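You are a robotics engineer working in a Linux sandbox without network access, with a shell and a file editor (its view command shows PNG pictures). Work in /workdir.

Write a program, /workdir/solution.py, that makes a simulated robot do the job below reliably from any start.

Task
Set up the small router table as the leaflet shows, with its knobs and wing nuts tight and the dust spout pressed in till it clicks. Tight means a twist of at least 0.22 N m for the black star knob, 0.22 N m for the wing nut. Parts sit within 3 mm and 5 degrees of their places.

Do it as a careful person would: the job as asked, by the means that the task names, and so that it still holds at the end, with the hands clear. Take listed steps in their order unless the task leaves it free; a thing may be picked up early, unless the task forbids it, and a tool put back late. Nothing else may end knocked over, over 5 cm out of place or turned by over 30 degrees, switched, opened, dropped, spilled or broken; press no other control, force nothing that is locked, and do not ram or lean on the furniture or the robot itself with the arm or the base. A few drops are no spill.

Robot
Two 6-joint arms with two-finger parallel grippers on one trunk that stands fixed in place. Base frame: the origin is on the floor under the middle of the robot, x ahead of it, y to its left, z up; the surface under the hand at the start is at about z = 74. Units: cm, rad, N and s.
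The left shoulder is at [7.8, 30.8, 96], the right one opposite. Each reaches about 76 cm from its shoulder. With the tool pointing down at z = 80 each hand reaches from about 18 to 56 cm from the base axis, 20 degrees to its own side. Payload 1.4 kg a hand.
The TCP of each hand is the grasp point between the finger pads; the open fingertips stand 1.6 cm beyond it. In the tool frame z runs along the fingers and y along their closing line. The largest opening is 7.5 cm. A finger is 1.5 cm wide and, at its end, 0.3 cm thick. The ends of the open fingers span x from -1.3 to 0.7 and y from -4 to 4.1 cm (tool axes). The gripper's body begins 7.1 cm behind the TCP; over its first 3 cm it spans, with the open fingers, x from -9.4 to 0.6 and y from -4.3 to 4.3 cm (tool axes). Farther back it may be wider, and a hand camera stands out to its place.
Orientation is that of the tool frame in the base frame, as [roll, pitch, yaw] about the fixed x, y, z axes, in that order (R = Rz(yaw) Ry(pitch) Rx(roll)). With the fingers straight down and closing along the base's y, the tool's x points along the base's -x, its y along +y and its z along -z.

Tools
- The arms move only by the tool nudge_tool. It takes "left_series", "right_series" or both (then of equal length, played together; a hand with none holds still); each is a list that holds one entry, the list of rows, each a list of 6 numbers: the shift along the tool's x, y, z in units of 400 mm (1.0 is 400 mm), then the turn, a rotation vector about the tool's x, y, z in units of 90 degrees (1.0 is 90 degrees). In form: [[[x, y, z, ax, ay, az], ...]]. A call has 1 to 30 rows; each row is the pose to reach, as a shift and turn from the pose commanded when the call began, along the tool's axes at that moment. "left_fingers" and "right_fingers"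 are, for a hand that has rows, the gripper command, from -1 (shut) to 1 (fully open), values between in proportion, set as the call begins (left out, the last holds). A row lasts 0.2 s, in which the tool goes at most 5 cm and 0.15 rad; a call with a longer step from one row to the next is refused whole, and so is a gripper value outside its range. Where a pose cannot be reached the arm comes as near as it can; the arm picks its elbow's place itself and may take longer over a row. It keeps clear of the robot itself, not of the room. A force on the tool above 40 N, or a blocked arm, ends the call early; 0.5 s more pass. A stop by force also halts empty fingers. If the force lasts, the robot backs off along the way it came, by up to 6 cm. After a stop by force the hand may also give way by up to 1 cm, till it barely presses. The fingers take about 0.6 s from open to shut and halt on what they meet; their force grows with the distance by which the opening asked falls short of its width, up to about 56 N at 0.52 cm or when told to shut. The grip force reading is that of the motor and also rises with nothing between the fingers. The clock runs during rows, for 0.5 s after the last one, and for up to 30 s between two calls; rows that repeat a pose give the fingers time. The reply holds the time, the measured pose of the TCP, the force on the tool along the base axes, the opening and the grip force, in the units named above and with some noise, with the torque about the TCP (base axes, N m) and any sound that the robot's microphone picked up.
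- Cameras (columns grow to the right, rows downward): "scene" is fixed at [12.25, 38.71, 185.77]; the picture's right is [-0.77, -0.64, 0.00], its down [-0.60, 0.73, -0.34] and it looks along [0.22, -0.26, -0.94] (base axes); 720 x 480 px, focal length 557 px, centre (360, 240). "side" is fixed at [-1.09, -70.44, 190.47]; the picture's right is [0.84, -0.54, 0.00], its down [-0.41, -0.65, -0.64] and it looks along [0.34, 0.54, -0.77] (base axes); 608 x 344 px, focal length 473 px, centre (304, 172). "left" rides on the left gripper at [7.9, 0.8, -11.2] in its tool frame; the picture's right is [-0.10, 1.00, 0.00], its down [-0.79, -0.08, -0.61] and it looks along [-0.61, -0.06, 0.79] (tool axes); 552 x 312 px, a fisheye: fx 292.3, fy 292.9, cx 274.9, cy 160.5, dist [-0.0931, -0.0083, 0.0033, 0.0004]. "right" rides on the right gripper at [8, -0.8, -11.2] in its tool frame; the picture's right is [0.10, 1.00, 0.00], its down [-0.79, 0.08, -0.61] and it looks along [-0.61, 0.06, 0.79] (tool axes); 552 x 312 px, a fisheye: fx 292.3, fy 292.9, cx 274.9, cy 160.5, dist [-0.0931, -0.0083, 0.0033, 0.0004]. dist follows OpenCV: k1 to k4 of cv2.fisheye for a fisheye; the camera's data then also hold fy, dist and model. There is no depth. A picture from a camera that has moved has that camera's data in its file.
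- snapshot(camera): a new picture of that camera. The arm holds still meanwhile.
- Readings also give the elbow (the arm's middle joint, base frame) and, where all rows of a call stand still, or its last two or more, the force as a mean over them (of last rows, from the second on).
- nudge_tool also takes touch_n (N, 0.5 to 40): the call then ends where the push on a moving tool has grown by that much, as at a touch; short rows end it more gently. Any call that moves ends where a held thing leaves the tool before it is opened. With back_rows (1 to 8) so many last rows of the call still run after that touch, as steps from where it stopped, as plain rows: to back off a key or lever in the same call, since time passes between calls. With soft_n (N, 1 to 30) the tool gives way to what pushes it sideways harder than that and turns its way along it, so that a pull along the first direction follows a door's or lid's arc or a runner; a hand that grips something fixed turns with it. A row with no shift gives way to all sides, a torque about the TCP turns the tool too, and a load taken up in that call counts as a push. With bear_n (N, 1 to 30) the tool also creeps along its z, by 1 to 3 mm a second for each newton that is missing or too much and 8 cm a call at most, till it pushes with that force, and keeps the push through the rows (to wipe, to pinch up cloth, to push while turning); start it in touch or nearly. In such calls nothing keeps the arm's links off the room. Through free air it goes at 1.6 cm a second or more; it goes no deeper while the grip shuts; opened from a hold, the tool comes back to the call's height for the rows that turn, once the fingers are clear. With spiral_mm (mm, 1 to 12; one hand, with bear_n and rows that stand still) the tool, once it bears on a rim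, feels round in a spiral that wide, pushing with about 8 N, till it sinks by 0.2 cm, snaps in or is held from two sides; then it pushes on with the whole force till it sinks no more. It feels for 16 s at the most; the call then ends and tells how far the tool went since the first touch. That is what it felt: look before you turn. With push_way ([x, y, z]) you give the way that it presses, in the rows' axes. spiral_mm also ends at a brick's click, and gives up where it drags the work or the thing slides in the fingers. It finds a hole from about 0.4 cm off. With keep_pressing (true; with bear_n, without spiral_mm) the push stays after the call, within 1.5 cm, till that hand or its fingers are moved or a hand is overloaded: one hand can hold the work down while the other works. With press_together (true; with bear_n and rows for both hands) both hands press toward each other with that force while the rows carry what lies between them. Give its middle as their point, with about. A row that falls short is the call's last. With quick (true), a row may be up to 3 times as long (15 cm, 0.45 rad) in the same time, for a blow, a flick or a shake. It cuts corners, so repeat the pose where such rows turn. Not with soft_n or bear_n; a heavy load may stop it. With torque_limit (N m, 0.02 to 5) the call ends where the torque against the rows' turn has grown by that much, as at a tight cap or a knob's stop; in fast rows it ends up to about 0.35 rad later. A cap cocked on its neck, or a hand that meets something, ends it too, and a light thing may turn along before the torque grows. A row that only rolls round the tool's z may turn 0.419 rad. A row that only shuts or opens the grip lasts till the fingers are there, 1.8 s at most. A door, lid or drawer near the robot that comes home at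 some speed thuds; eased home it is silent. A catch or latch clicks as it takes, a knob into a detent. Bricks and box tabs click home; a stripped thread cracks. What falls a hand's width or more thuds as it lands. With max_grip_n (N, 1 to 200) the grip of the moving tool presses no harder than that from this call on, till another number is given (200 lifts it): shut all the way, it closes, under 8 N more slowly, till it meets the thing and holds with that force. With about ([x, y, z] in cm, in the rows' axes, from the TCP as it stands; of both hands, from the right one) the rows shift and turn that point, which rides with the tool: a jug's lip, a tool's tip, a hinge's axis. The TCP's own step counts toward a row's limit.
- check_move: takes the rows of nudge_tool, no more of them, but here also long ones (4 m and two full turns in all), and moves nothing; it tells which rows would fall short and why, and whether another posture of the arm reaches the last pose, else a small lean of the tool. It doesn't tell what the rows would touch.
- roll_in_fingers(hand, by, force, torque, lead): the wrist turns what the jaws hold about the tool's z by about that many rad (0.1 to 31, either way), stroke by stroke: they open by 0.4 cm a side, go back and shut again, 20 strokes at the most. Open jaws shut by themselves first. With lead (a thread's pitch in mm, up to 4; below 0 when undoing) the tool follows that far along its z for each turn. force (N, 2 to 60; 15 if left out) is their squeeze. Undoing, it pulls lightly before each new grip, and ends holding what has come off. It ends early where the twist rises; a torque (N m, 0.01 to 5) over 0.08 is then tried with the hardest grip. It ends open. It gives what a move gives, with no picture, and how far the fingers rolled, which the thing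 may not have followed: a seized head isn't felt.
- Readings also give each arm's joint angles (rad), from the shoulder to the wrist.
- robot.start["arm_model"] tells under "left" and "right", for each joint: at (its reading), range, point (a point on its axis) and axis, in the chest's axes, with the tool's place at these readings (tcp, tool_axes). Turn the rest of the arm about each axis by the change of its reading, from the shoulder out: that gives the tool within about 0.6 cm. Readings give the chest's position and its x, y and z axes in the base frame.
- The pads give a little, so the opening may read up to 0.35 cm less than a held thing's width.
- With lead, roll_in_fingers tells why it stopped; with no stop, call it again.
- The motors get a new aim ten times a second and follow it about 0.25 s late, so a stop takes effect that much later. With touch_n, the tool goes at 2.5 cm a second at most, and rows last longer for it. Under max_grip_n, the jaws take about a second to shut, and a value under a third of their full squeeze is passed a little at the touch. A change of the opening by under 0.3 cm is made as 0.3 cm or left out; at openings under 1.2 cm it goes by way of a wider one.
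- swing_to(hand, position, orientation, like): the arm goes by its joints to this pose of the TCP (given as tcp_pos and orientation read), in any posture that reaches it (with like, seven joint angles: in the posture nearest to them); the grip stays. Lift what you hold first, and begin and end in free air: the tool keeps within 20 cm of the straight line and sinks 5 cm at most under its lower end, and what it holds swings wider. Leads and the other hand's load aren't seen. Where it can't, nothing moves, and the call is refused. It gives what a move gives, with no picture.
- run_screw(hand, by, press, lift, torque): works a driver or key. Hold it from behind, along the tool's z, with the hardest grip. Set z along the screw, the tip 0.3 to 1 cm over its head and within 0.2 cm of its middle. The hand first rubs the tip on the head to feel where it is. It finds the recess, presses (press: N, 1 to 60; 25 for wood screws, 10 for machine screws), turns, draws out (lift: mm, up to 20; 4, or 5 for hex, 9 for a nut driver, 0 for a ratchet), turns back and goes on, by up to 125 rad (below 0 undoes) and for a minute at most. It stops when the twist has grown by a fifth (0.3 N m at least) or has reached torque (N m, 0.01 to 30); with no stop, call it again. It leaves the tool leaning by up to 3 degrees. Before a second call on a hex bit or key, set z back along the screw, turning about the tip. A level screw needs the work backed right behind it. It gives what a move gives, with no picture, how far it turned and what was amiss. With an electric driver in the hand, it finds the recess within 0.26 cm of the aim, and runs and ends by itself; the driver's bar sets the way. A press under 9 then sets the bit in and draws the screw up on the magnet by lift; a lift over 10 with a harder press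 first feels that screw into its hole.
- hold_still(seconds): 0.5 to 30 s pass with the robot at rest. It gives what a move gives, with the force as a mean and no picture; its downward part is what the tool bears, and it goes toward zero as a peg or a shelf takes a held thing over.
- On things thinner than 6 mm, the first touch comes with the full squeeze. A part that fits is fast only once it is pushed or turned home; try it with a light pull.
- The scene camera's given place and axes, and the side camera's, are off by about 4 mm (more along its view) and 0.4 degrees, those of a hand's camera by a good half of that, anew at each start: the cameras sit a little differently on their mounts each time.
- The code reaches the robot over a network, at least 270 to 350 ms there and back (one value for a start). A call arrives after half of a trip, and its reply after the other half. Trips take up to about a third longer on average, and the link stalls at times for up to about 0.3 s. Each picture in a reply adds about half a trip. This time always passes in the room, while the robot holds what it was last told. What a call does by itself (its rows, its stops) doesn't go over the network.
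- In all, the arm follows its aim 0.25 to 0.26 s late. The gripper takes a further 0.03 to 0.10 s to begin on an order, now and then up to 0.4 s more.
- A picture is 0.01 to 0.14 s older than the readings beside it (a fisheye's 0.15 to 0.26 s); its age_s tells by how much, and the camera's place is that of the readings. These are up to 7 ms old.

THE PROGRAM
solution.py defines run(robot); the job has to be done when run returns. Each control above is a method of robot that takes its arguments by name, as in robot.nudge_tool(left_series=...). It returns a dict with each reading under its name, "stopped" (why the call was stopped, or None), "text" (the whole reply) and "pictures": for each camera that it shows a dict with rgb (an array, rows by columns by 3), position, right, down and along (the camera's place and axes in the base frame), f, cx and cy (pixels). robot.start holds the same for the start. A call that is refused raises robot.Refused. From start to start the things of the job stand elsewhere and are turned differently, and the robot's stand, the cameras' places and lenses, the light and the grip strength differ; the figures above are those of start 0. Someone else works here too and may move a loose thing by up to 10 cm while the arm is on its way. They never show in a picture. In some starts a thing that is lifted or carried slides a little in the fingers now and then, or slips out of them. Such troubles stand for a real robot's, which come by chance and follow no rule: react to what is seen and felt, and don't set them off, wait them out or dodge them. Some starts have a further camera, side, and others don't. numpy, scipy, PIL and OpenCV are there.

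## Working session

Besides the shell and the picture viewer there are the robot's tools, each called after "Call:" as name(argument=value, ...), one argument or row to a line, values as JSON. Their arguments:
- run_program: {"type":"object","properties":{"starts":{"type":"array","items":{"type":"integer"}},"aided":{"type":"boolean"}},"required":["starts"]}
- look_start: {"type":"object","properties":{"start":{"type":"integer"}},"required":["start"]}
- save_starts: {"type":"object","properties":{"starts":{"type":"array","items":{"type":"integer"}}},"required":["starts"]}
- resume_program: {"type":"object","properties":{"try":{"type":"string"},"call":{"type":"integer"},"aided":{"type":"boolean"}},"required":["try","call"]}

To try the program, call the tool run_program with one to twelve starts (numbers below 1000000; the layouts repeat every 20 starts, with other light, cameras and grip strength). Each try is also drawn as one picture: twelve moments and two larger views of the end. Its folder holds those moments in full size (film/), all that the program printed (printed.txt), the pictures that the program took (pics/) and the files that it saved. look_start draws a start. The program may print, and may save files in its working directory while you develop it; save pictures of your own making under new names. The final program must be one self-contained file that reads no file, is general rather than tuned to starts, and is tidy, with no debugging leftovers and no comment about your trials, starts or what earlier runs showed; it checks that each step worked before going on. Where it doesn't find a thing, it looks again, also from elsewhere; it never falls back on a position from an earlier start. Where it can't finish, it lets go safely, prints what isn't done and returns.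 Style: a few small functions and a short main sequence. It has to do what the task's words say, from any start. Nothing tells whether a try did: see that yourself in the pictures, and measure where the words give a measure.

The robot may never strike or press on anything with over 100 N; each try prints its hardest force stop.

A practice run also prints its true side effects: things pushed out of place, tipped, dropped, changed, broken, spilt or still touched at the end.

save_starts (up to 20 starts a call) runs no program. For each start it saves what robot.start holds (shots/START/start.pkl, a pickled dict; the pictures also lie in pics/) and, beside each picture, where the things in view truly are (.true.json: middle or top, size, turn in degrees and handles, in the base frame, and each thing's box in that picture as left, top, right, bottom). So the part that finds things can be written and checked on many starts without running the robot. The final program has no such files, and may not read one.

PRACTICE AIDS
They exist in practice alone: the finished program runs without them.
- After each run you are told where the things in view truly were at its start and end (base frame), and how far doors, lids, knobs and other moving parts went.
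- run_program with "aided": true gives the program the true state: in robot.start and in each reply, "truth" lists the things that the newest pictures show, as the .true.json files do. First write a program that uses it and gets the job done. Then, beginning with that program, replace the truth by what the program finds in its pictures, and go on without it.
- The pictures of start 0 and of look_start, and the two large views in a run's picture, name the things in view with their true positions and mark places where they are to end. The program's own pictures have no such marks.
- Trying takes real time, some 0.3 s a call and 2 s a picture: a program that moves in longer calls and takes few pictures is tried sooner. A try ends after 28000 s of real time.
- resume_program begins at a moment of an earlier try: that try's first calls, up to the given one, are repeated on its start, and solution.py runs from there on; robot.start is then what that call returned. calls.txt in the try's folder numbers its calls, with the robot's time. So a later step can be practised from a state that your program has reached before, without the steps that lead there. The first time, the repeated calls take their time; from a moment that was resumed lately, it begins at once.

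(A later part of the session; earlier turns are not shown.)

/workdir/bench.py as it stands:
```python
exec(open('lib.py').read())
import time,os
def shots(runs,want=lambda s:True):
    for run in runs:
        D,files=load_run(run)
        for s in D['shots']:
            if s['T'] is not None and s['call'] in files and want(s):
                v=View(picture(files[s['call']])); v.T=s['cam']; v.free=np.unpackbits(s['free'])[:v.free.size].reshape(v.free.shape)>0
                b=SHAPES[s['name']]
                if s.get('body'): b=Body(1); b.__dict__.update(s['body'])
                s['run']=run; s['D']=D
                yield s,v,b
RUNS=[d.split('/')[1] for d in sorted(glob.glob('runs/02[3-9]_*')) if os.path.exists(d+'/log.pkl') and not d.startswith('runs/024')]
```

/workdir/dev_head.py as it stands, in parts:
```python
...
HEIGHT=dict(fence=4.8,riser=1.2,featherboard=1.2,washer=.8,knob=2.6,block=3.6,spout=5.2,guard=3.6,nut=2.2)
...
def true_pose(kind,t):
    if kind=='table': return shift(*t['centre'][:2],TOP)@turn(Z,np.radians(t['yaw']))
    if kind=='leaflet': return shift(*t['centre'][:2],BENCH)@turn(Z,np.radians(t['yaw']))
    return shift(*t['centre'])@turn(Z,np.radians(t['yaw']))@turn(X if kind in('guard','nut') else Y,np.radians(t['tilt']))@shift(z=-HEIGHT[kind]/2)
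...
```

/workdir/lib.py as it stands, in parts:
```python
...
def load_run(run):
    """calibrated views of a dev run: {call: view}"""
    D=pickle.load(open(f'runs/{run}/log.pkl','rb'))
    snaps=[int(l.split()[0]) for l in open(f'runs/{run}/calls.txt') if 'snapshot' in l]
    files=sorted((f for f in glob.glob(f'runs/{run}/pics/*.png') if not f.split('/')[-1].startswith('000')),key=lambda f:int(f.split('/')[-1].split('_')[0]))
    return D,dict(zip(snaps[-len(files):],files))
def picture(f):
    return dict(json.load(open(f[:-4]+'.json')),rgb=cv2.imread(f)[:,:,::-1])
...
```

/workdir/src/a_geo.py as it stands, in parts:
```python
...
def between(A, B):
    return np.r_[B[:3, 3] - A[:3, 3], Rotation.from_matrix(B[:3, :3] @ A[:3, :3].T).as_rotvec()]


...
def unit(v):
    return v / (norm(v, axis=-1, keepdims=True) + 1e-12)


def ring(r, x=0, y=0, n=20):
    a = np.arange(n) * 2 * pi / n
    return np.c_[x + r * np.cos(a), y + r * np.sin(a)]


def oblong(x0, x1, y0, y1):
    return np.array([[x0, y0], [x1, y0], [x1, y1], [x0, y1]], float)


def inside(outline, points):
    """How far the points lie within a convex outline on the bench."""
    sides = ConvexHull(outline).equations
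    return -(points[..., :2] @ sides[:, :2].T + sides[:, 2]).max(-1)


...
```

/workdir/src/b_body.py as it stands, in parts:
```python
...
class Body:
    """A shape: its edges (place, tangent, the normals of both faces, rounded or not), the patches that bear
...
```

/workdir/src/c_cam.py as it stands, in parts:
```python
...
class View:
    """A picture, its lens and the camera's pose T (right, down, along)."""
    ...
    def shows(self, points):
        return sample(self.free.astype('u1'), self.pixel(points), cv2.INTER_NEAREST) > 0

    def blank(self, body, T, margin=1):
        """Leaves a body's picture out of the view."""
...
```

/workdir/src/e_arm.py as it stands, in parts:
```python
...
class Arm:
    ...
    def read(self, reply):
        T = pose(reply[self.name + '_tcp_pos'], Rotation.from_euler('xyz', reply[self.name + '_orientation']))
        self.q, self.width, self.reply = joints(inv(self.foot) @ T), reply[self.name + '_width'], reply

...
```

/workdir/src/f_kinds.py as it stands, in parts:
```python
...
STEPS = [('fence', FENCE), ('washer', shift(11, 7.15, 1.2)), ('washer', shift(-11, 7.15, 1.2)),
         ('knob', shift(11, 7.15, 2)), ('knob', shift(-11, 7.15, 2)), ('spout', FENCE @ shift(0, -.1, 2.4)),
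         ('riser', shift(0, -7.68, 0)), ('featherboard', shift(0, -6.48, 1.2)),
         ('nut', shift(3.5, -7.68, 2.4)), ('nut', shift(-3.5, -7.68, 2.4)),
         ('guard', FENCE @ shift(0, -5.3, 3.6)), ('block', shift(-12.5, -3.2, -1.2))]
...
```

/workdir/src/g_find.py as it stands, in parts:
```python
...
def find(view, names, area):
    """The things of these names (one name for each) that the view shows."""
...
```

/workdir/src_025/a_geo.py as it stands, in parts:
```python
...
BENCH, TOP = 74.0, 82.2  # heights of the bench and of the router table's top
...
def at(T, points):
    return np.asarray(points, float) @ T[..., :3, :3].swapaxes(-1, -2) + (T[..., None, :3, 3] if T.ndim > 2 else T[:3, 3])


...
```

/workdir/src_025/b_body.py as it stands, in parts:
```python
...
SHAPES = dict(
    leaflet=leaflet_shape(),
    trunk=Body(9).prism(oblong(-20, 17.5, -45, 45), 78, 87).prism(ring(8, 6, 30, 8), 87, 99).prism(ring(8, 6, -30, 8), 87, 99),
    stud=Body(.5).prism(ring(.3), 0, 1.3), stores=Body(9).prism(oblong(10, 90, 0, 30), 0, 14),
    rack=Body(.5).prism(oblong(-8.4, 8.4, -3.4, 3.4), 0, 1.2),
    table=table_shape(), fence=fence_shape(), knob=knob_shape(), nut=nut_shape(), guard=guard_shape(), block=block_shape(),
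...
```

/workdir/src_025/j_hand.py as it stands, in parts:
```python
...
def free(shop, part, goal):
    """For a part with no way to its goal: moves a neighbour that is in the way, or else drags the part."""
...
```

```bash
cd /workdir && grep -n "ASTRAY\|def locate\|def doubt\|jiggle\|joined" src/*.py | cut -c1-170; cat > t27.py <<'E'
"""detector on the 'note' pictures of runs: t27.py hand|scene run.."""
exec(open('bench.py').read())
mode=sys.argv[1]; tot=Counter()
for run in sys.argv[2:]:
    D,files=load_run(run)
    if not D['states']: continue
    for s in D['shots']:
        if s['tag']!='note' or s['call'] not in files: continue
        hand=files[s['call']].endswith(('left.png','right.png'))
        if hand!=(mode=='hand'): continue
        S=pickle.loads(D['states'][max([k for k in D['states'] if k<=s['call']] or [min(D['states'])])]); bench=S['rest']['bench']
        v=View(picture(files[s['call']])); v.T=s['cam']; v.free=np.unpackbits(s['free'])[:v.free.size].reshape(v.free.shape)>0
        for t in S['things']:
            if t['name'] in('table','leaflet'):
                b=SHAPES[t['name']]
                if 'body' in t: b=Body(1); b.__dict__.update(t['body'])
                v.blank(b,t['T'])
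        tb=[t for t in S['things'] if t['name']=='table'][0]['T']; tr=s['truth']; t0=time.time()
        if hand:
            ray=unit(v.T[:3,:3]@[0,-.1,1]); c=v.T[:3,3]+ray*(BENCH-v.T[2,3])/ray[2]
            area=cv2.intersectConvexConvex(bench,ring(12,*c[:2]).astype('f4'))[1]
        else: area=cv2.intersectConvexConvex(bench,oblong(0,100,*(tb[1,3]+[-70,58])).astype('f4'))[1]
        if area is None: continue
        F=find(v,['rack']+[n for n,_ in STEPS],area[:,0]); out=f"{run} {s['call']}: "
        for f in F:
            if f.name=='rack': continue
            c=at(f.T,[0,0,HEIGHT[f.name]/2]); ts=tr.get(f.name,[]); t=min(ts,key=lambda t:norm(c-t['centre']),default=None)
            if t is None or norm(c-t['centre'])>3: out+=f"FALSE-{f.name[:4]} {f.score:.2f} "; tot['false']+=1; continue
            ang=min(norm(between(true_pose(f.name,t)@sp,f.T)[3:]) for sp in f.kind.spins); tilt=abs(np.degrees(np.arccos(f.T[2,2].clip(-1,1)))-t['tilt'])
            bad=tilt>6 or (ang>.06 and f.name not in('washer','spout','nut','knob')); tot['bad' if bad else 'ok']+=1
            out+=f"{f.name[:4]} {f.dev[0]:.2f}/{f.dev[1]:.2f}"+(f' ANG{np.degrees(ang):.0f}T{tilt:.0f}' if bad else '')+' '
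        for n,ts in tr.items():
            for t in ts:
                p=np.array(t['centre'])
                if n in HEIGHT and p[2]<78 and v.shows(p+np.c_[ring(2.5),np.zeros(20)]).all() and inside(area[:,0],p)>2 and not any(f.name==n and norm(at(f.T,[0,0,HEIGHT[n]/2])-p)<3 for f in F): out+=f" MISS-{n}"; tot['miss']+=1
        print(out,f'{time.time()-t0:.0f}s',flush=True)
print(tot)
E
export OMP_NUM_THREADS=1; (python3 t27.py hand 025_start3 025_start18 025_start0 025_start7 > view/a.txt 2>&1 &); python3 t27.py hand 025_start4 025_start1 025_start10 > view/b.txt 2>&1; sleep 20; cat view/a.txt view/b.txt | cut -c1-170
```

```text
src/b_body.py:41:    def joined(self, other, T, edges):
src/c_cam.py:132:def locate(view, body, T, trust, loosely, others=(), prior=None):
src/e_arm.py:39:    def doubt(self, T):
src/g_find.py:5:LYING, ASTRAY = within(.5, .5, .15, .02, .02, .07), within(.6, .6, .4, .1, .1, .12)  # how well a part's pose is known
src/g_find.py:64:            T, share, _ = locate(view, body, T, LYING, ASTRAY if view.k else LYING)
src/i_see.py:142:    seen, share, trust = locate(view, part.body, part.T, within(.35, .35, .15, .015, .015, .06), ASTRAY, shop.cover(part))
src/k_job.py:125:    shop.table.body = shop.table.body.joined(part.body, fitted if part.name in THREADS else place)
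025_start3 39: fenc 0.67/0.91 feat 0.66/0.64 FALSE-nut 0.30  4s
025_start18 37: rise 0.59/0.97 FALSE-nut 0.25  MISS-fence 3s
025_start18 42: rise 0.66/0.94  MISS-fence 3s
025_start18 47: rise 0.64/0.87  MISS-fence 3s
025_start18 52: rise 0.65/0.87  MISS-fence 3s
025_start18 63: fenc 0.68/0.88 spou 0.54/0.58  3s
025_start18 91: spou 0.69/0.54  1s
025_start18 111: spou 0.75/0.74 wash 0.69/0.81 knob 0.75/0.62 nut 0.39/0.76  2s
025_start18 131: spou 0.68/0.40  1s
025_start18 181: FALSE-spou 0.42 nut 0.54/0.63 FALSE-nut 0.27  4s
025_start18 183: nut 0.70/0.71 FALSE-spou 0.37 FALSE-nut 0.28  MISS-fence 5s
025_start18 185: nut 0.77/0.73 fenc 0.68/0.71 ANG21T1  5s
025_start18 187: fenc 0.56/0.33 ANG15T15  2s
025_start18 189: FALSE-rise 0.44 guar 0.54/0.36 ANG15T14  2s
025_start18 191: bloc 0.69/0.96  2s
025_start18 193: nut 0.80/0.71 FALSE-spou 0.45 knob 0.68/0.34 ANG12T12 FALSE-nut 0.31  3s
025_start18 195: nut 0.83/0.83  3s
025_start18 197: guar 0.55/0.35 ANG178T14  1s
025_start18 199: bloc 0.86/0.95  1s
025_start18 204: nut 0.57/0.75 knob 0.77/0.28 FALSE-nut 0.31  2s
025_start18 206: nut 0.85/0.65 knob 0.63/0.56 knob 0.60/0.50  4s
025_start18 208:  1s
025_start18 211:  0s
025_start18 213: wash 0.78/0.84  1s
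025_start18 215:  0s
025_start18 218:  0s
025_start18 221:  0s
025_start18 224: wash 0.73/0.78  1s
025_start18 226:  0s
025_start18 229:  0s
025_start18 231:  0s
025_start18 234:  0s
025_start18 236:  0s
025_start18 239:  0s
025_start18 241:  0s
025_start0 38: rise 0.88/1.00  1s
025_start0 63: feat 0.75/0.86 FALSE-nut 0.28  1s
025_start0 111: nut 0.81/0.69 bloc 0.62/0.94 wash 0.52/0.82  2s
025_start0 132: nut 0.70/0.71  1s
025_start0 154: nut 0.80/0.65  2s
025_start0 174: nut 0.71/0.65  1s
025_start4 38: feat 0.81/0.85 FALSE-nut 0.27  MISS-fence 4s
025_start4 64: wash 0.76/0.82 FALSE-nut 0.25  2s
025_start4 84: wash 0.77/0.88 nut 0.72/0.76 nut 0.73/0.74 bloc 0.49/0.88 knob 0.50/0.67  3s
025_start4 100: guar 0.83/0.82 nut 0.80/0.69 FALSE-nut 0.33  2s
025_start4 116: bloc 0.89/0.96 wash 0.67/0.95 guar 0.70/0.85 nut 0.74/0.74 knob 0.66/0.59  3s
025_start4 146: bloc 0.83/0.97 nut 0.81/0.85 wash 0.73/0.86 nut 0.70/0.80 knob 0.70/0.66 knob 0.70/0.67  4s
025_start4 165: bloc 0.86/0.94 knob 0.69/0.48 wash 0.40/0.85  2s
025_start1 37: rise 0.83/0.91 feat 0.54/0.89  0s
025_start1 75: feat 0.77/0.73  1s
025_start1 88: feat 0.74/0.87 spou 0.75/0.70  1s
025_start1 116: nut 0.84/0.85 wash 0.67/0.81  2s
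025_start1 133: nut 0.81/0.77  1s
025_start1 151: bloc 0.66/0.90 nut 0.67/0.60 wash 0.48/0.76  MISS-guard 3s
025_start1 243: bloc 0.90/1.00 knob 0.64/0.57 guar 0.55/0.68 FALSE-rise 0.25  2s
025_start1 296: bloc 0.85/1.00  0s
025_start10 37: fenc 0.65/0.95 rise 0.39/0.95  2s
025_start10 82: spou 0.70/0.54  1s
025_start10 90: spou 0.71/0.61  1s
025_start10 100: spou 0.74/0.68  1s
025_start10 108: spou 0.73/0.67  1s
025_start10 129: spou 0.74/0.72 knob 0.68/0.57 wash 0.53/0.83 FALSE-nut 0.35 guar 0.40/0.70  4s
025_start10 150: rise 0.61/0.85 FALSE-knob 0.40  MISS-spout 1s
025_start10 170: spou 0.76/0.67 wash 0.65/0.84 knob 0.64/0.49 guar 0.52/0.59 wash 0.35/0.94 FALSE-rise 0.26  4s
025_start10 190: wash 0.78/0.95 wash 0.70/0.92 spou 0.79/0.61 knob 0.68/0.68 guar 0.44/0.86 ANG4T4  3s
025_start10 236: spou 0.72/0.76 rise 0.47/0.97  1s
Counter({'ok': 60, 'false': 7, 'miss': 3, 'bad': 1})
```

```bash
cd /workdir && ls && wc -l src/* && nproc && free -g
```

```text
ba.py
bench.py
body.py
build.py
cam.py
cams6.pkl
colours.pkl
dev_arm.py
dev_head.py
devlib.py
dry.pkl
dry.py
e1.py
e2.py
e3.py
e4.py
ed.py
kin.py
lib.py
main.py
models_dev.py
order.py
pics
plot.py
runs
shots
solution.py
src
src_025
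src_old
start0
sv.py
svc.py
t1.py
t10.py
t11.py
t12.py
t13.py
t14.py
t15.py
t16.py
t17.py
t18.py
t19.py
t2.py
t20.py
t21.py
t22.py
t23.py
t24.py
t25.py
t26.py
t27.py
t3.py
t4.py
t5.py
t6.py
t7.py
t8.py
t9.py
tablefits.pkl
tablefits2.pkl
v1.py
v2.py
v3.py
v4.py
v5.py
view
views6.pkl
   89 src/a_geo.py
  140 src/b_body.py
  139 src/c_cam.py
   49 src/d_kin.py
  141 src/e_arm.py
   88 src/f_kinds.py
   83 src/g_find.py
  171 src/h_plan.py
  163 src/i_see.py
  219 src/j_hand.py
  204 src/k_job.py
 1486 total
2
               total        used        free      shared  buff/cache   available
Mem:               3           0           3           0           0           3
Swap:              0           0           0
```

```bash
cd /workdir && cat src/a_geo.py src/b_body.py src/c_cam.py
```

```text
"""Sets up the small router table. Units are cm, rad and N; a pose is a 4 x 4 matrix."""
from collections import Counter
from contextlib import suppress
from itertools import islice

import cv2
import numpy as np
from numpy import pi
from numpy.linalg import inv, norm
from scipy.linalg import block_diag
from scipy.optimize import least_squares
from scipy.spatial import ConvexHull
from scipy.spatial.transform import Rotation

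BENCH, TOP = 74.0, 82.2  # heights of the bench and of the router table's top
X, Y, Z = np.eye(3)


# ---------------------------------------------------------------- poses

def shift(x=0, y=0, z=0):
    T = np.tile(np.eye(4), np.broadcast(x, y, z).shape + (1, 1))
    T[..., 0, 3], T[..., 1, 3], T[..., 2, 3] = x, y, z
    return T


def turn(axis, angle=1.0):
    v = np.asarray(angle, float)[..., None] * axis
    T = np.tile(np.eye(4), v.shape[:-1] + (1, 1))
    T[..., :3, :3] = Rotation.from_rotvec(v.reshape(-1, 3)).as_matrix().reshape(v.shape + (3,))
    return T


def pose(position, rotation):
    T = shift(*position)
    T[:3, :3] = rotation.as_matrix()
    return T


def at(T, points):
    return np.asarray(points, float) @ T[..., :3, :3].swapaxes(-1, -2) + (T[..., None, :3, 3] if T.ndim > 2 else T[:3, 3])


def moved(T, step):
    """T shifted by step[:3] and turned about its own origin by step[3:]."""
    return shift(*(T[:3, 3] + step[:3])) @ turn(step[3:]) @ shift(*-T[:3, 3]) @ T


def between(A, B):
    return np.r_[B[:3, 3] - A[:3, 3], Rotation.from_matrix(B[:3, :3] @ A[:3, :3].T).as_rotvec()]


def level(T, like):
    """T with the height and the slant of another pose."""
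    R = T[:3, :3] @ like[:3, :3].T
    U = turn(Z, np.arctan2(R[1, 0] - R[0, 1], R[0, 0] + R[1, 1])) @ like
    U[:2, 3] = T[:2, 3]
    return U


def slid(T, ray, rise):
    """T moved along a line of sight, so that it rises by so much."""
    return shift(*ray * rise / ray[2]) @ T


def combinations(*ranges):
    return [grid.ravel() for grid in np.meshgrid(*ranges)]


def unit(v):
    return v / (norm(v, axis=-1, keepdims=True) + 1e-12)


def ring(r, x=0, y=0, n=20):
    a = np.arange(n) * 2 * pi / n
    return np.c_[x + r * np.cos(a), y + r * np.sin(a)]


def oblong(x0, x1, y0, y1):
    return np.array([[x0, y0], [x1, y0], [x1, y1], [x0, y1]], float)


def inside(outline, points):
    """How far the points lie within a convex outline on the bench."""
    sides = ConvexHull(outline).equations
    return -(points[..., :2] @ sides[:, :2].T + sides[:, 2]).max(-1)


DOWN = turn(Y, pi)


# ---------------------------------------------------------------- shapes

class Body:
    """A shape: its edges (place, tangent, the normals of both faces, rounded or not), the patches that bear
    its colour, and its convex solids, by their planes and by their corners."""

    def __init__(self, step, bevel=0):
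        self.step, self.bevel, self.edges, self.patches, self.solids, self.corners = step, bevel, np.zeros((0, 13)), [], [], []

    def edge(self, a, b, n1, n2, T, rounded=False):
        n = max(1, round(norm(b - a) / self.step))
        places = at(T, a + (b - a) * ((np.arange(n) + .5) / n)[:, None] - self.bevel * (n1 + n2) * (n1 @ n2 < .5))
        rest = np.r_[(np.array([unit(b - a), n1, n2]) @ T[:3, :3].T).ravel(), rounded]
        self.edges = np.vstack([self.edges, np.c_[places, np.tile(rest, (n, 1))]])

    def solid(self, points):
        self.solids.append(np.unique(ConvexHull(points).equations.round(5), axis=0))
        self.corners.append(np.array(points, float))
        return self

    def prism(self, outline, z0, z1, T=np.eye(4)):
        A = np.c_[outline, np.zeros(len(outline))]
        B = np.roll(A, -1, 0)
        normals = unit(np.cross(B - A, Z))
        for a, b, n, before in zip(A, B, normals, np.roll(normals, 1, 0)):
            self.edge(a + Z * z1, b + Z * z1, Z, n, T)
            self.edge(a + Z * z0, b + Z * z0, -Z, n, T)
            self.edge(a + Z * z0, a + Z * z1, n, before, T, n @ before > .8)
        self.patches.append(at(T, np.vstack([A + Z * z0, A + Z * z1])))
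        return self.solid(self.patches[-1])

    def mark(self, outline, z, T=np.eye(4)):
        A = np.c_[outline, np.full(len(outline), z)]
        for a, b in zip(A, np.roll(A, -1, 0)):
            self.edge(a, b, Z, Z, T)
        self.patches.append(at(T, A))
        return self

    def joined(self, other, T, edges):
        """This shape together with another one at pose T, with or without its edges."""
        both, E = Body(self.step), other.edges[:None if edges else 0]
        turned = (E[:, 3:12].reshape(-1, 3) @ T[:3, :3].T).reshape(-1, 9)
        both.edges = np.vstack([self.edges, np.c_[at(T, E[:, :3]), turned, E[:, 12]]])
        both.patches, both.solids = self.patches, self.solids + [planes @ inv(T) for planes in other.solids]
        both.corners = self.corners + [at(T, corners) for corners in other.corners]
        return both

    def on_bench(self, T):
        """The pose T, raised or lowered onto the bench."""
        return shift(z=BENCH - self.floor(T)) @ T

    def floor(self, T):
        return at(T, np.vstack(self.corners))[..., 2].min(-1)

    def middle(self, T):
        points = np.vstack(self.patches)
        return T[..., :3, :3] @ (points.min(0) + points.max(0)) / 2 + T[..., :3, 3]

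    def size(self):
        return norm(np.ptp(np.vstack(self.patches), axis=0))

    def gaps(self, points, radii):
        """How far these balls are from the shape, up to 4 cm."""
        gaps = np.full(len(points), 4.)
        for planes, corners in zip(self.solids, self.corners):
            near = np.flatnonzero(norm(points - corners.mean(0), axis=1) < norm(np.ptp(corners, axis=0)) / 2 + radii + 4)
            gaps[near] = np.minimum(gaps[near], (points[near] @ planes[:, :3].T + planes[:, 3]).max(1) - radii[near])
        return gaps

    def hides(self, eye, points, slack):
        """Which points lie in or behind the shape, shrunk by slack, as seen from eye."""
        hidden = np.zeros(len(points), bool)
        for planes in self.solids:
            rate = (points - eye) @ planes[:, :3].T + 1e-9
            t = -(planes[:, :3] @ eye + planes[:, 3] + slack) / rate
            hidden |= np.where(rate < 0, t, 0).max(1) < np.where(rate > 0, t, 1).min(1).clip(None, 1)
        return hidden


def table_shape():
    body = Body(.5).mark(oblong(-16, 16, -11, 11), 0).mark(ring(2.57, 0, .4, 40), 0).mark(ring(1.25, 0, .4), 0)
    body.solid([(x, y, z) for x in (-16, 16) for y in (-11, 11) for z in (-8.2, 0)])
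    for side in (-1, 1):
        body.mark(ring(.38, -12.5, -3.2 + 1.4 * side, 12), 0)
        body.prism(ring(.4, 11 * side, 7.15, 12), 0, 2.7).prism(ring(.27, 3.5 * side, -7.68, 12), 0, 3)
    return body


def fence_shape():
    body = Body(.5).prism(oblong(-15, 15, -3.3, 4.7), 0, 1.2).prism(oblong(-15, 15, -4.7, -3.3), 0, 4.8)
    body.prism(oblong(-3, 3, -3.3, 2.7), 1.2, 3.6).mark(ring(1.48, 0, -.1), 3.6)
    for side in (-1, 1):
        body.mark(ring(.4, 11 * side, 1.9, 12), 1.2).mark(ring(.28, 2.5 * side, -4, 12), 4.8)
    return body


def board_shape(outline, y):
    return Body(.4, .03).prism(np.array(outline), 0, 1.2).mark(ring(.34, -3.5, y, 12), 1.2).mark(ring(.34, 3.5, y, 12), 1.2)


def knob_shape():
    body = Body(.3).prism(ring(1, n=36) * (1.95 - .18 * np.cos(np.arange(36) * pi / 3))[:, None], 1.32, 2.34)
    body.solids[0][:, 3] += .2  # the hull would hide the hollows between the lobes
    return body.prism(ring(.97), 0, 1.32)


def nut_shape():
    wing = np.array([[.6, .2], [1.25, .53], [1.8, 1.4], [1.8, 1.9], [1.33, 2.17], [.6, 1]])
    body = Body(.2).prism(ring(.62, n=12), 0, .95)
    return body.prism(wing, -.08, .08, turn(X, pi / 2)).prism(wing, -.08, .08, turn(Z, pi) @ turn(X, pi / 2))


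def guard_shape():
    shield = np.vstack([[[3.5, .6], [-3.5, .6]], ring(1.3, -2.2, -.7, 16)[8:13], np.roll(ring(1.3, 2.2, -.7, 16), -1, 0)[11:]])
    body = Body(.3, .02).prism(oblong(-3.5, 3.5, .6, 2), 1.2, 3.6).prism(shield, 1.25, 1.5)
    return body.prism(ring(.24, -2.5, 1.3, 12), 0, 1.2).prism(ring(.24, 2.5, 1.3, 12), 0, 1.2)


def block_shape():
    body = Body(.3, .03).prism(oblong(-1.4, 1.4, -2.4, 2.4), 1.2, 3.6)
    return body.prism(ring(.32, 0, -1.4, 12), 0, 1.2).prism(ring(.32, 0, 1.4, 12), 0, 1.2)


def leaflet_shape():
    body = Body(1).mark(oblong(-21, 21, 0, 30.6), 0, shift(0, -9.6, 9) @ turn(X, pi / 3))
    return body.solid([(x, y, z) for x in (-22.3, 22.3) for y, z in ((-9.6, 0), (10, 0), (5.7, 35.5), (-9.6, 9))])


SHAPES = dict(
    leaflet=leaflet_shape(),
    trunk=Body(9).prism(oblong(-20, 17.5, -45, 45), 78, 87).prism(ring(8, 6, 30, 8), 87, 99).prism(ring(8, 6, -30, 8), 87, 99),
    stud=Body(.5).prism(ring(.3), 0, 1.3), stores=Body(9).prism(oblong(10, 90, 0, 30), 0, 14),
    rack=Body(.5).prism(oblong(-8.4, 8.4, -3.4, 3.4), 0, 1.2),
    table=table_shape(), fence=fence_shape(), knob=knob_shape(), nut=nut_shape(), guard=guard_shape(), block=block_shape(),
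    riser=board_shape(oblong(-5.5, 5.5, -1.8, 1.8), 0),
    featherboard=board_shape([[-5.5, -2.8], [5.5, -2.8], [5.5, .4], [4.2, 2.8], [-5.2, 2.8], [-4, .4], [-5.5, .4]], -1.2),
    washer=Body(.3, .025).prism(ring(1.2, n=28), 0, .8).mark(ring(.44, n=12), .8),
    spout=Body(.3).prism(ring(1.45), 0, 1.2).prism(ring(2), 1.2, 1.6).prism(ring(1.7), 1.6, 5.2))


# ---------------------------------------------------------------- pictures

class View:
    """A picture, its lens and the camera's pose T (right, down, along)."""

    def __init__(self, picture):
        axes = np.array([picture['right'], picture['down'], picture['along']]).T
        self.T = pose(picture['position'], Rotation.from_matrix(axes))
        self.f = np.array([picture['f'], picture.get('fy', picture['f'])])
        self.c, self.k = np.array([picture['cx'], picture['cy']]), picture.get('dist')
        self.rgb = cv2.GaussianBlur(picture['rgb'].astype('f4'), (0, 0), .7)
        v, u = np.indices(self.rgb.shape[:2])
        self.free = (np.hypot(u - self.c[0], v - self.c[1]) < .92 * self.f[0]) | (self.k is None)

    def bend(self, a):
        return a * np.polyval([*self.k[::-1], 1], a * a)

    def pixel(self, points):
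        v = (points - self.T[:3, 3]) @ self.T[:3, :3]
        r = norm(v[..., :2], axis=-1, keepdims=True) + 1e-9
        a = np.arctan2(r, v[..., 2:]).clip(0, 1.5)
        return v[..., :2] / r * (np.tan(a) if self.k is None else self.bend(a)) * self.f + self.c

    def shows(self, points):
        return sample(self.free.astype('u1'), self.pixel(points), cv2.INTER_NEAREST) > 0

    def blank(self, body, T, margin=1):
        """Leaves a body's picture out of the view."""
        mask = np.zeros(self.free.shape, 'u1')
        for corners in body.corners:
            outline = at(T, np.linspace(corners[:, None], corners, 5).reshape(-1, 3))
            outline = outline[(outline - self.T[:3, 3]) @ self.T[:3, 2] > 1]
            if len(outline):
                cv2.fillConvexPoly(mask, cv2.convexHull(self.pixel(outline).astype('i4')), 1)
        self.free = self.free & (cv2.dilate(mask, np.ones((2 * margin + 1,) * 2)) == 0)

    def edges(self, body, T, others):
        """The body's edges that can be seen here, past the other (body, pose) pairs."""
        eye, E = at(inv(T), self.T[:3, 3]), body.edges
        sight = unit(eye - E[:, :3])
        low, high = np.sort([(E[:, 6:9] * sight).sum(1), (E[:, 9:12] * sight).sum(1)], 0)
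        E = E[np.where(E[:, 12], (low < 0) & (high > 0), (high > .12) & ((low < 0) | (low > .12)))]
        E = E[self.shows(at(T, E[:, :3])) & ~body.hides(eye, E[:, :3], .04 + body.bevel)]
        for other, U in others:
            E = E[~other.hides(at(inv(U), self.T[:3, 3]), at(inv(U) @ T, E[:, :3]), -.12)]
        return E

    def across(self, E, T):
        """The edges' places, their pixels and the directions across them in the picture."""
        points = at(T, E[:, :3])
        uv = self.pixel(points)
        along = self.pixel(points + .01 * E[:, 3:6] @ T[:3, :3].T) - uv
        return points, uv, unit(along[:, ::-1] * [1, -1])


def sample(image, uv, how=cv2.INTER_LINEAR):
    flat = uv.reshape(-1, 2).astype('f4')
    padded = np.resize(flat, (len(flat) // 999 + 1, 999, 2))
    out = cv2.remap(image, padded, None, how).reshape(-1, *image.shape[2:])
    return out[:len(flat)].reshape(uv.shape[:-1] + image.shape[2:])


def edge_offsets(view, uv, across, reach):
    """How many pixels across each predicted edge the nearest real one lies, and how clear that is."""
    t = np.arange(-round(5 * reach) - 3, round(5 * reach) + 4) / 2
    line = sample(view.rgb, uv[:, None] + t[:, None] * across[:, None])
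    slope = norm(line[:, 2:] - line[:, :-2], axis=2)
    a, b, c, t = slope[:, :-2], slope[:, 1:-1], slope[:, 2:], t[2:-2]
    peak = np.arange(len(uv)), (np.sqrt(b) * (b >= a) * (b > c) * np.exp(-.5 * (t / reach) ** 2)).argmax(1)
    a, b, c = a[peak], b[peak], c[peak]
    fraction = ((a - c) / np.minimum(a - 2 * b + c, -1e-6)).clip(-1, 1) / 4
    faint = np.minimum(5 + .08 * line.mean((1, 2)), 12)
    return t[peak[1]] + fraction, (b / faint - .35).clip(0, 1) * (b >= a) * (b > c)


def refine(view, body, T, trust, others=(), prior=None, reaches=(4, 3, 2, 1.5, 1, 1)):
    """Fits the body's edges to the picture; they may seem swollen by a blur. Gives the pose, the share of edges met
    and the fit's information."""
    prior, known = T if prior is None else prior, block_diag(trust, 1 / .03 ** 2)
    for reach in reaches:
        E = view.edges(body, T, others)
        if len(E) < 8:
            return T, 0, trust
        points, uv, across = view.across(E, T)
        offset, clear = edge_offsets(view, uv, across, reach)
        A = np.stack([((view.pixel(points + .01 * e) - uv) * across).sum(1) / .01 for e in (X, Y, Z)], 1)
        outward = (points - body.middle(T)) / body.size() * 2
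        A, step = np.c_[A, np.cross(points - T[:3, 3], A), (A * outward).sum(1)], np.zeros(7)
        for _ in range(4):
            weighted = A.T * clear / (1 + (2 * (offset - A @ step) / reach) ** 2) ** 2 * min(1, 60 / len(E))
            step = np.linalg.solve(weighted @ A + known, weighted @ offset - known @ np.r_[between(prior, T), 0])
        T = moved(T, step[:6])
    return T, (clear * (abs(offset - A @ step) < .8)).mean(), inv(inv(weighted @ A + known)[:6, :6])


def within(*spread):
    """The information of a pose that is known to within these shifts and turns."""
    return np.diag(1 / np.square(spread))


def edge_distances(view):
    """For each of eight directions, how far each pixel is from an edge across that direction."""
    roots = cv2.GaussianBlur(np.sqrt(view.rgb + 8), (0, 0), .7) * 100
    right, down = (cv2.Sobel(roots, -1, *way).astype('i2') for way in ((1, 0), (0, 1)))
    edges, strongest = cv2.Canny(right, down, 50, 90, L2gradient=True) > 0, np.hypot(right, down).argmax(2)[..., None]
    angle = np.arctan2(*(np.take_along_axis(slope, strongest, 2)[..., 0] for slope in (down, right)))
    return np.array([cv2.distanceTransform(1 - (edges & view.free & (abs(np.sin(angle - k * pi / 8)) < .35)).astype('u1'), cv2.DIST_L2, 3)
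                     for k in range(8)])


def guesses(view, body, T, trust, others):
    """Poses near T at which the body's edges lie close to edges in the picture, each the best of a random search."""
    distances, rng, E = edge_distances(view), np.random.default_rng(0), view.edges(body, T, others)
    E, spread = E[::len(E) // 150 + 1], np.linalg.cholesky(inv(trust))
    points, uv, across = view.across(E, T)
    ways = np.round(np.arctan2(*across.T[::-1]) * 8 / pi).astype(int) % 8
    while True:
        best = np.zeros((1, 6))
        for scale, kept in zip((1, .5, .3, .18, .1, .06), (30, 20, 10, 5, 3, 1)):
            draws = np.vstack([best, rng.choice(best, 600) + scale * rng.normal(size=(600, 6))])
            steps = draws @ spread.T
            pixels = view.pixel(at(shift(*(T[:3, 3] + steps[:, :3]).T) @ turn(steps[:, 3:]), points - T[:3, 3]))
            reach = 1 + scale * np.median(norm(pixels - uv, axis=2)) / norm(draws, axis=1).mean()
            u, v = np.moveaxis(pixels.round().clip(0, np.array(view.free.shape[::-1]) - 1).astype(int), 2, 0)
            scores = (1 / (1 + (distances[ways, v, u] / reach) ** 2)).mean(1) - .003 * (draws ** 2).sum(1)
            best = draws[scores.argsort()[-kept:]]
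        yield moved(T, spread @ best[0])


def locate(view, body, T, trust, loosely, others=(), prior=None):
    """Fits the body's edges from T on; where few are met, it is sought farther off, with looser trust."""
    fits = [refine(view, body, T, trust, others, prior)]
    for guess in islice(guesses(view, body, T, loosely, others), 4):
        if max(share for _, share, _ in fits) > .8 or not fits[0][1]:
            break
        fits.append(refine(view, body, guess, loosely, others, T, (3, 2, 1.5, 1, 1)))
    return max(fits, key=lambda fit: fit[1] + .1 * (fit is fits[0]))
```

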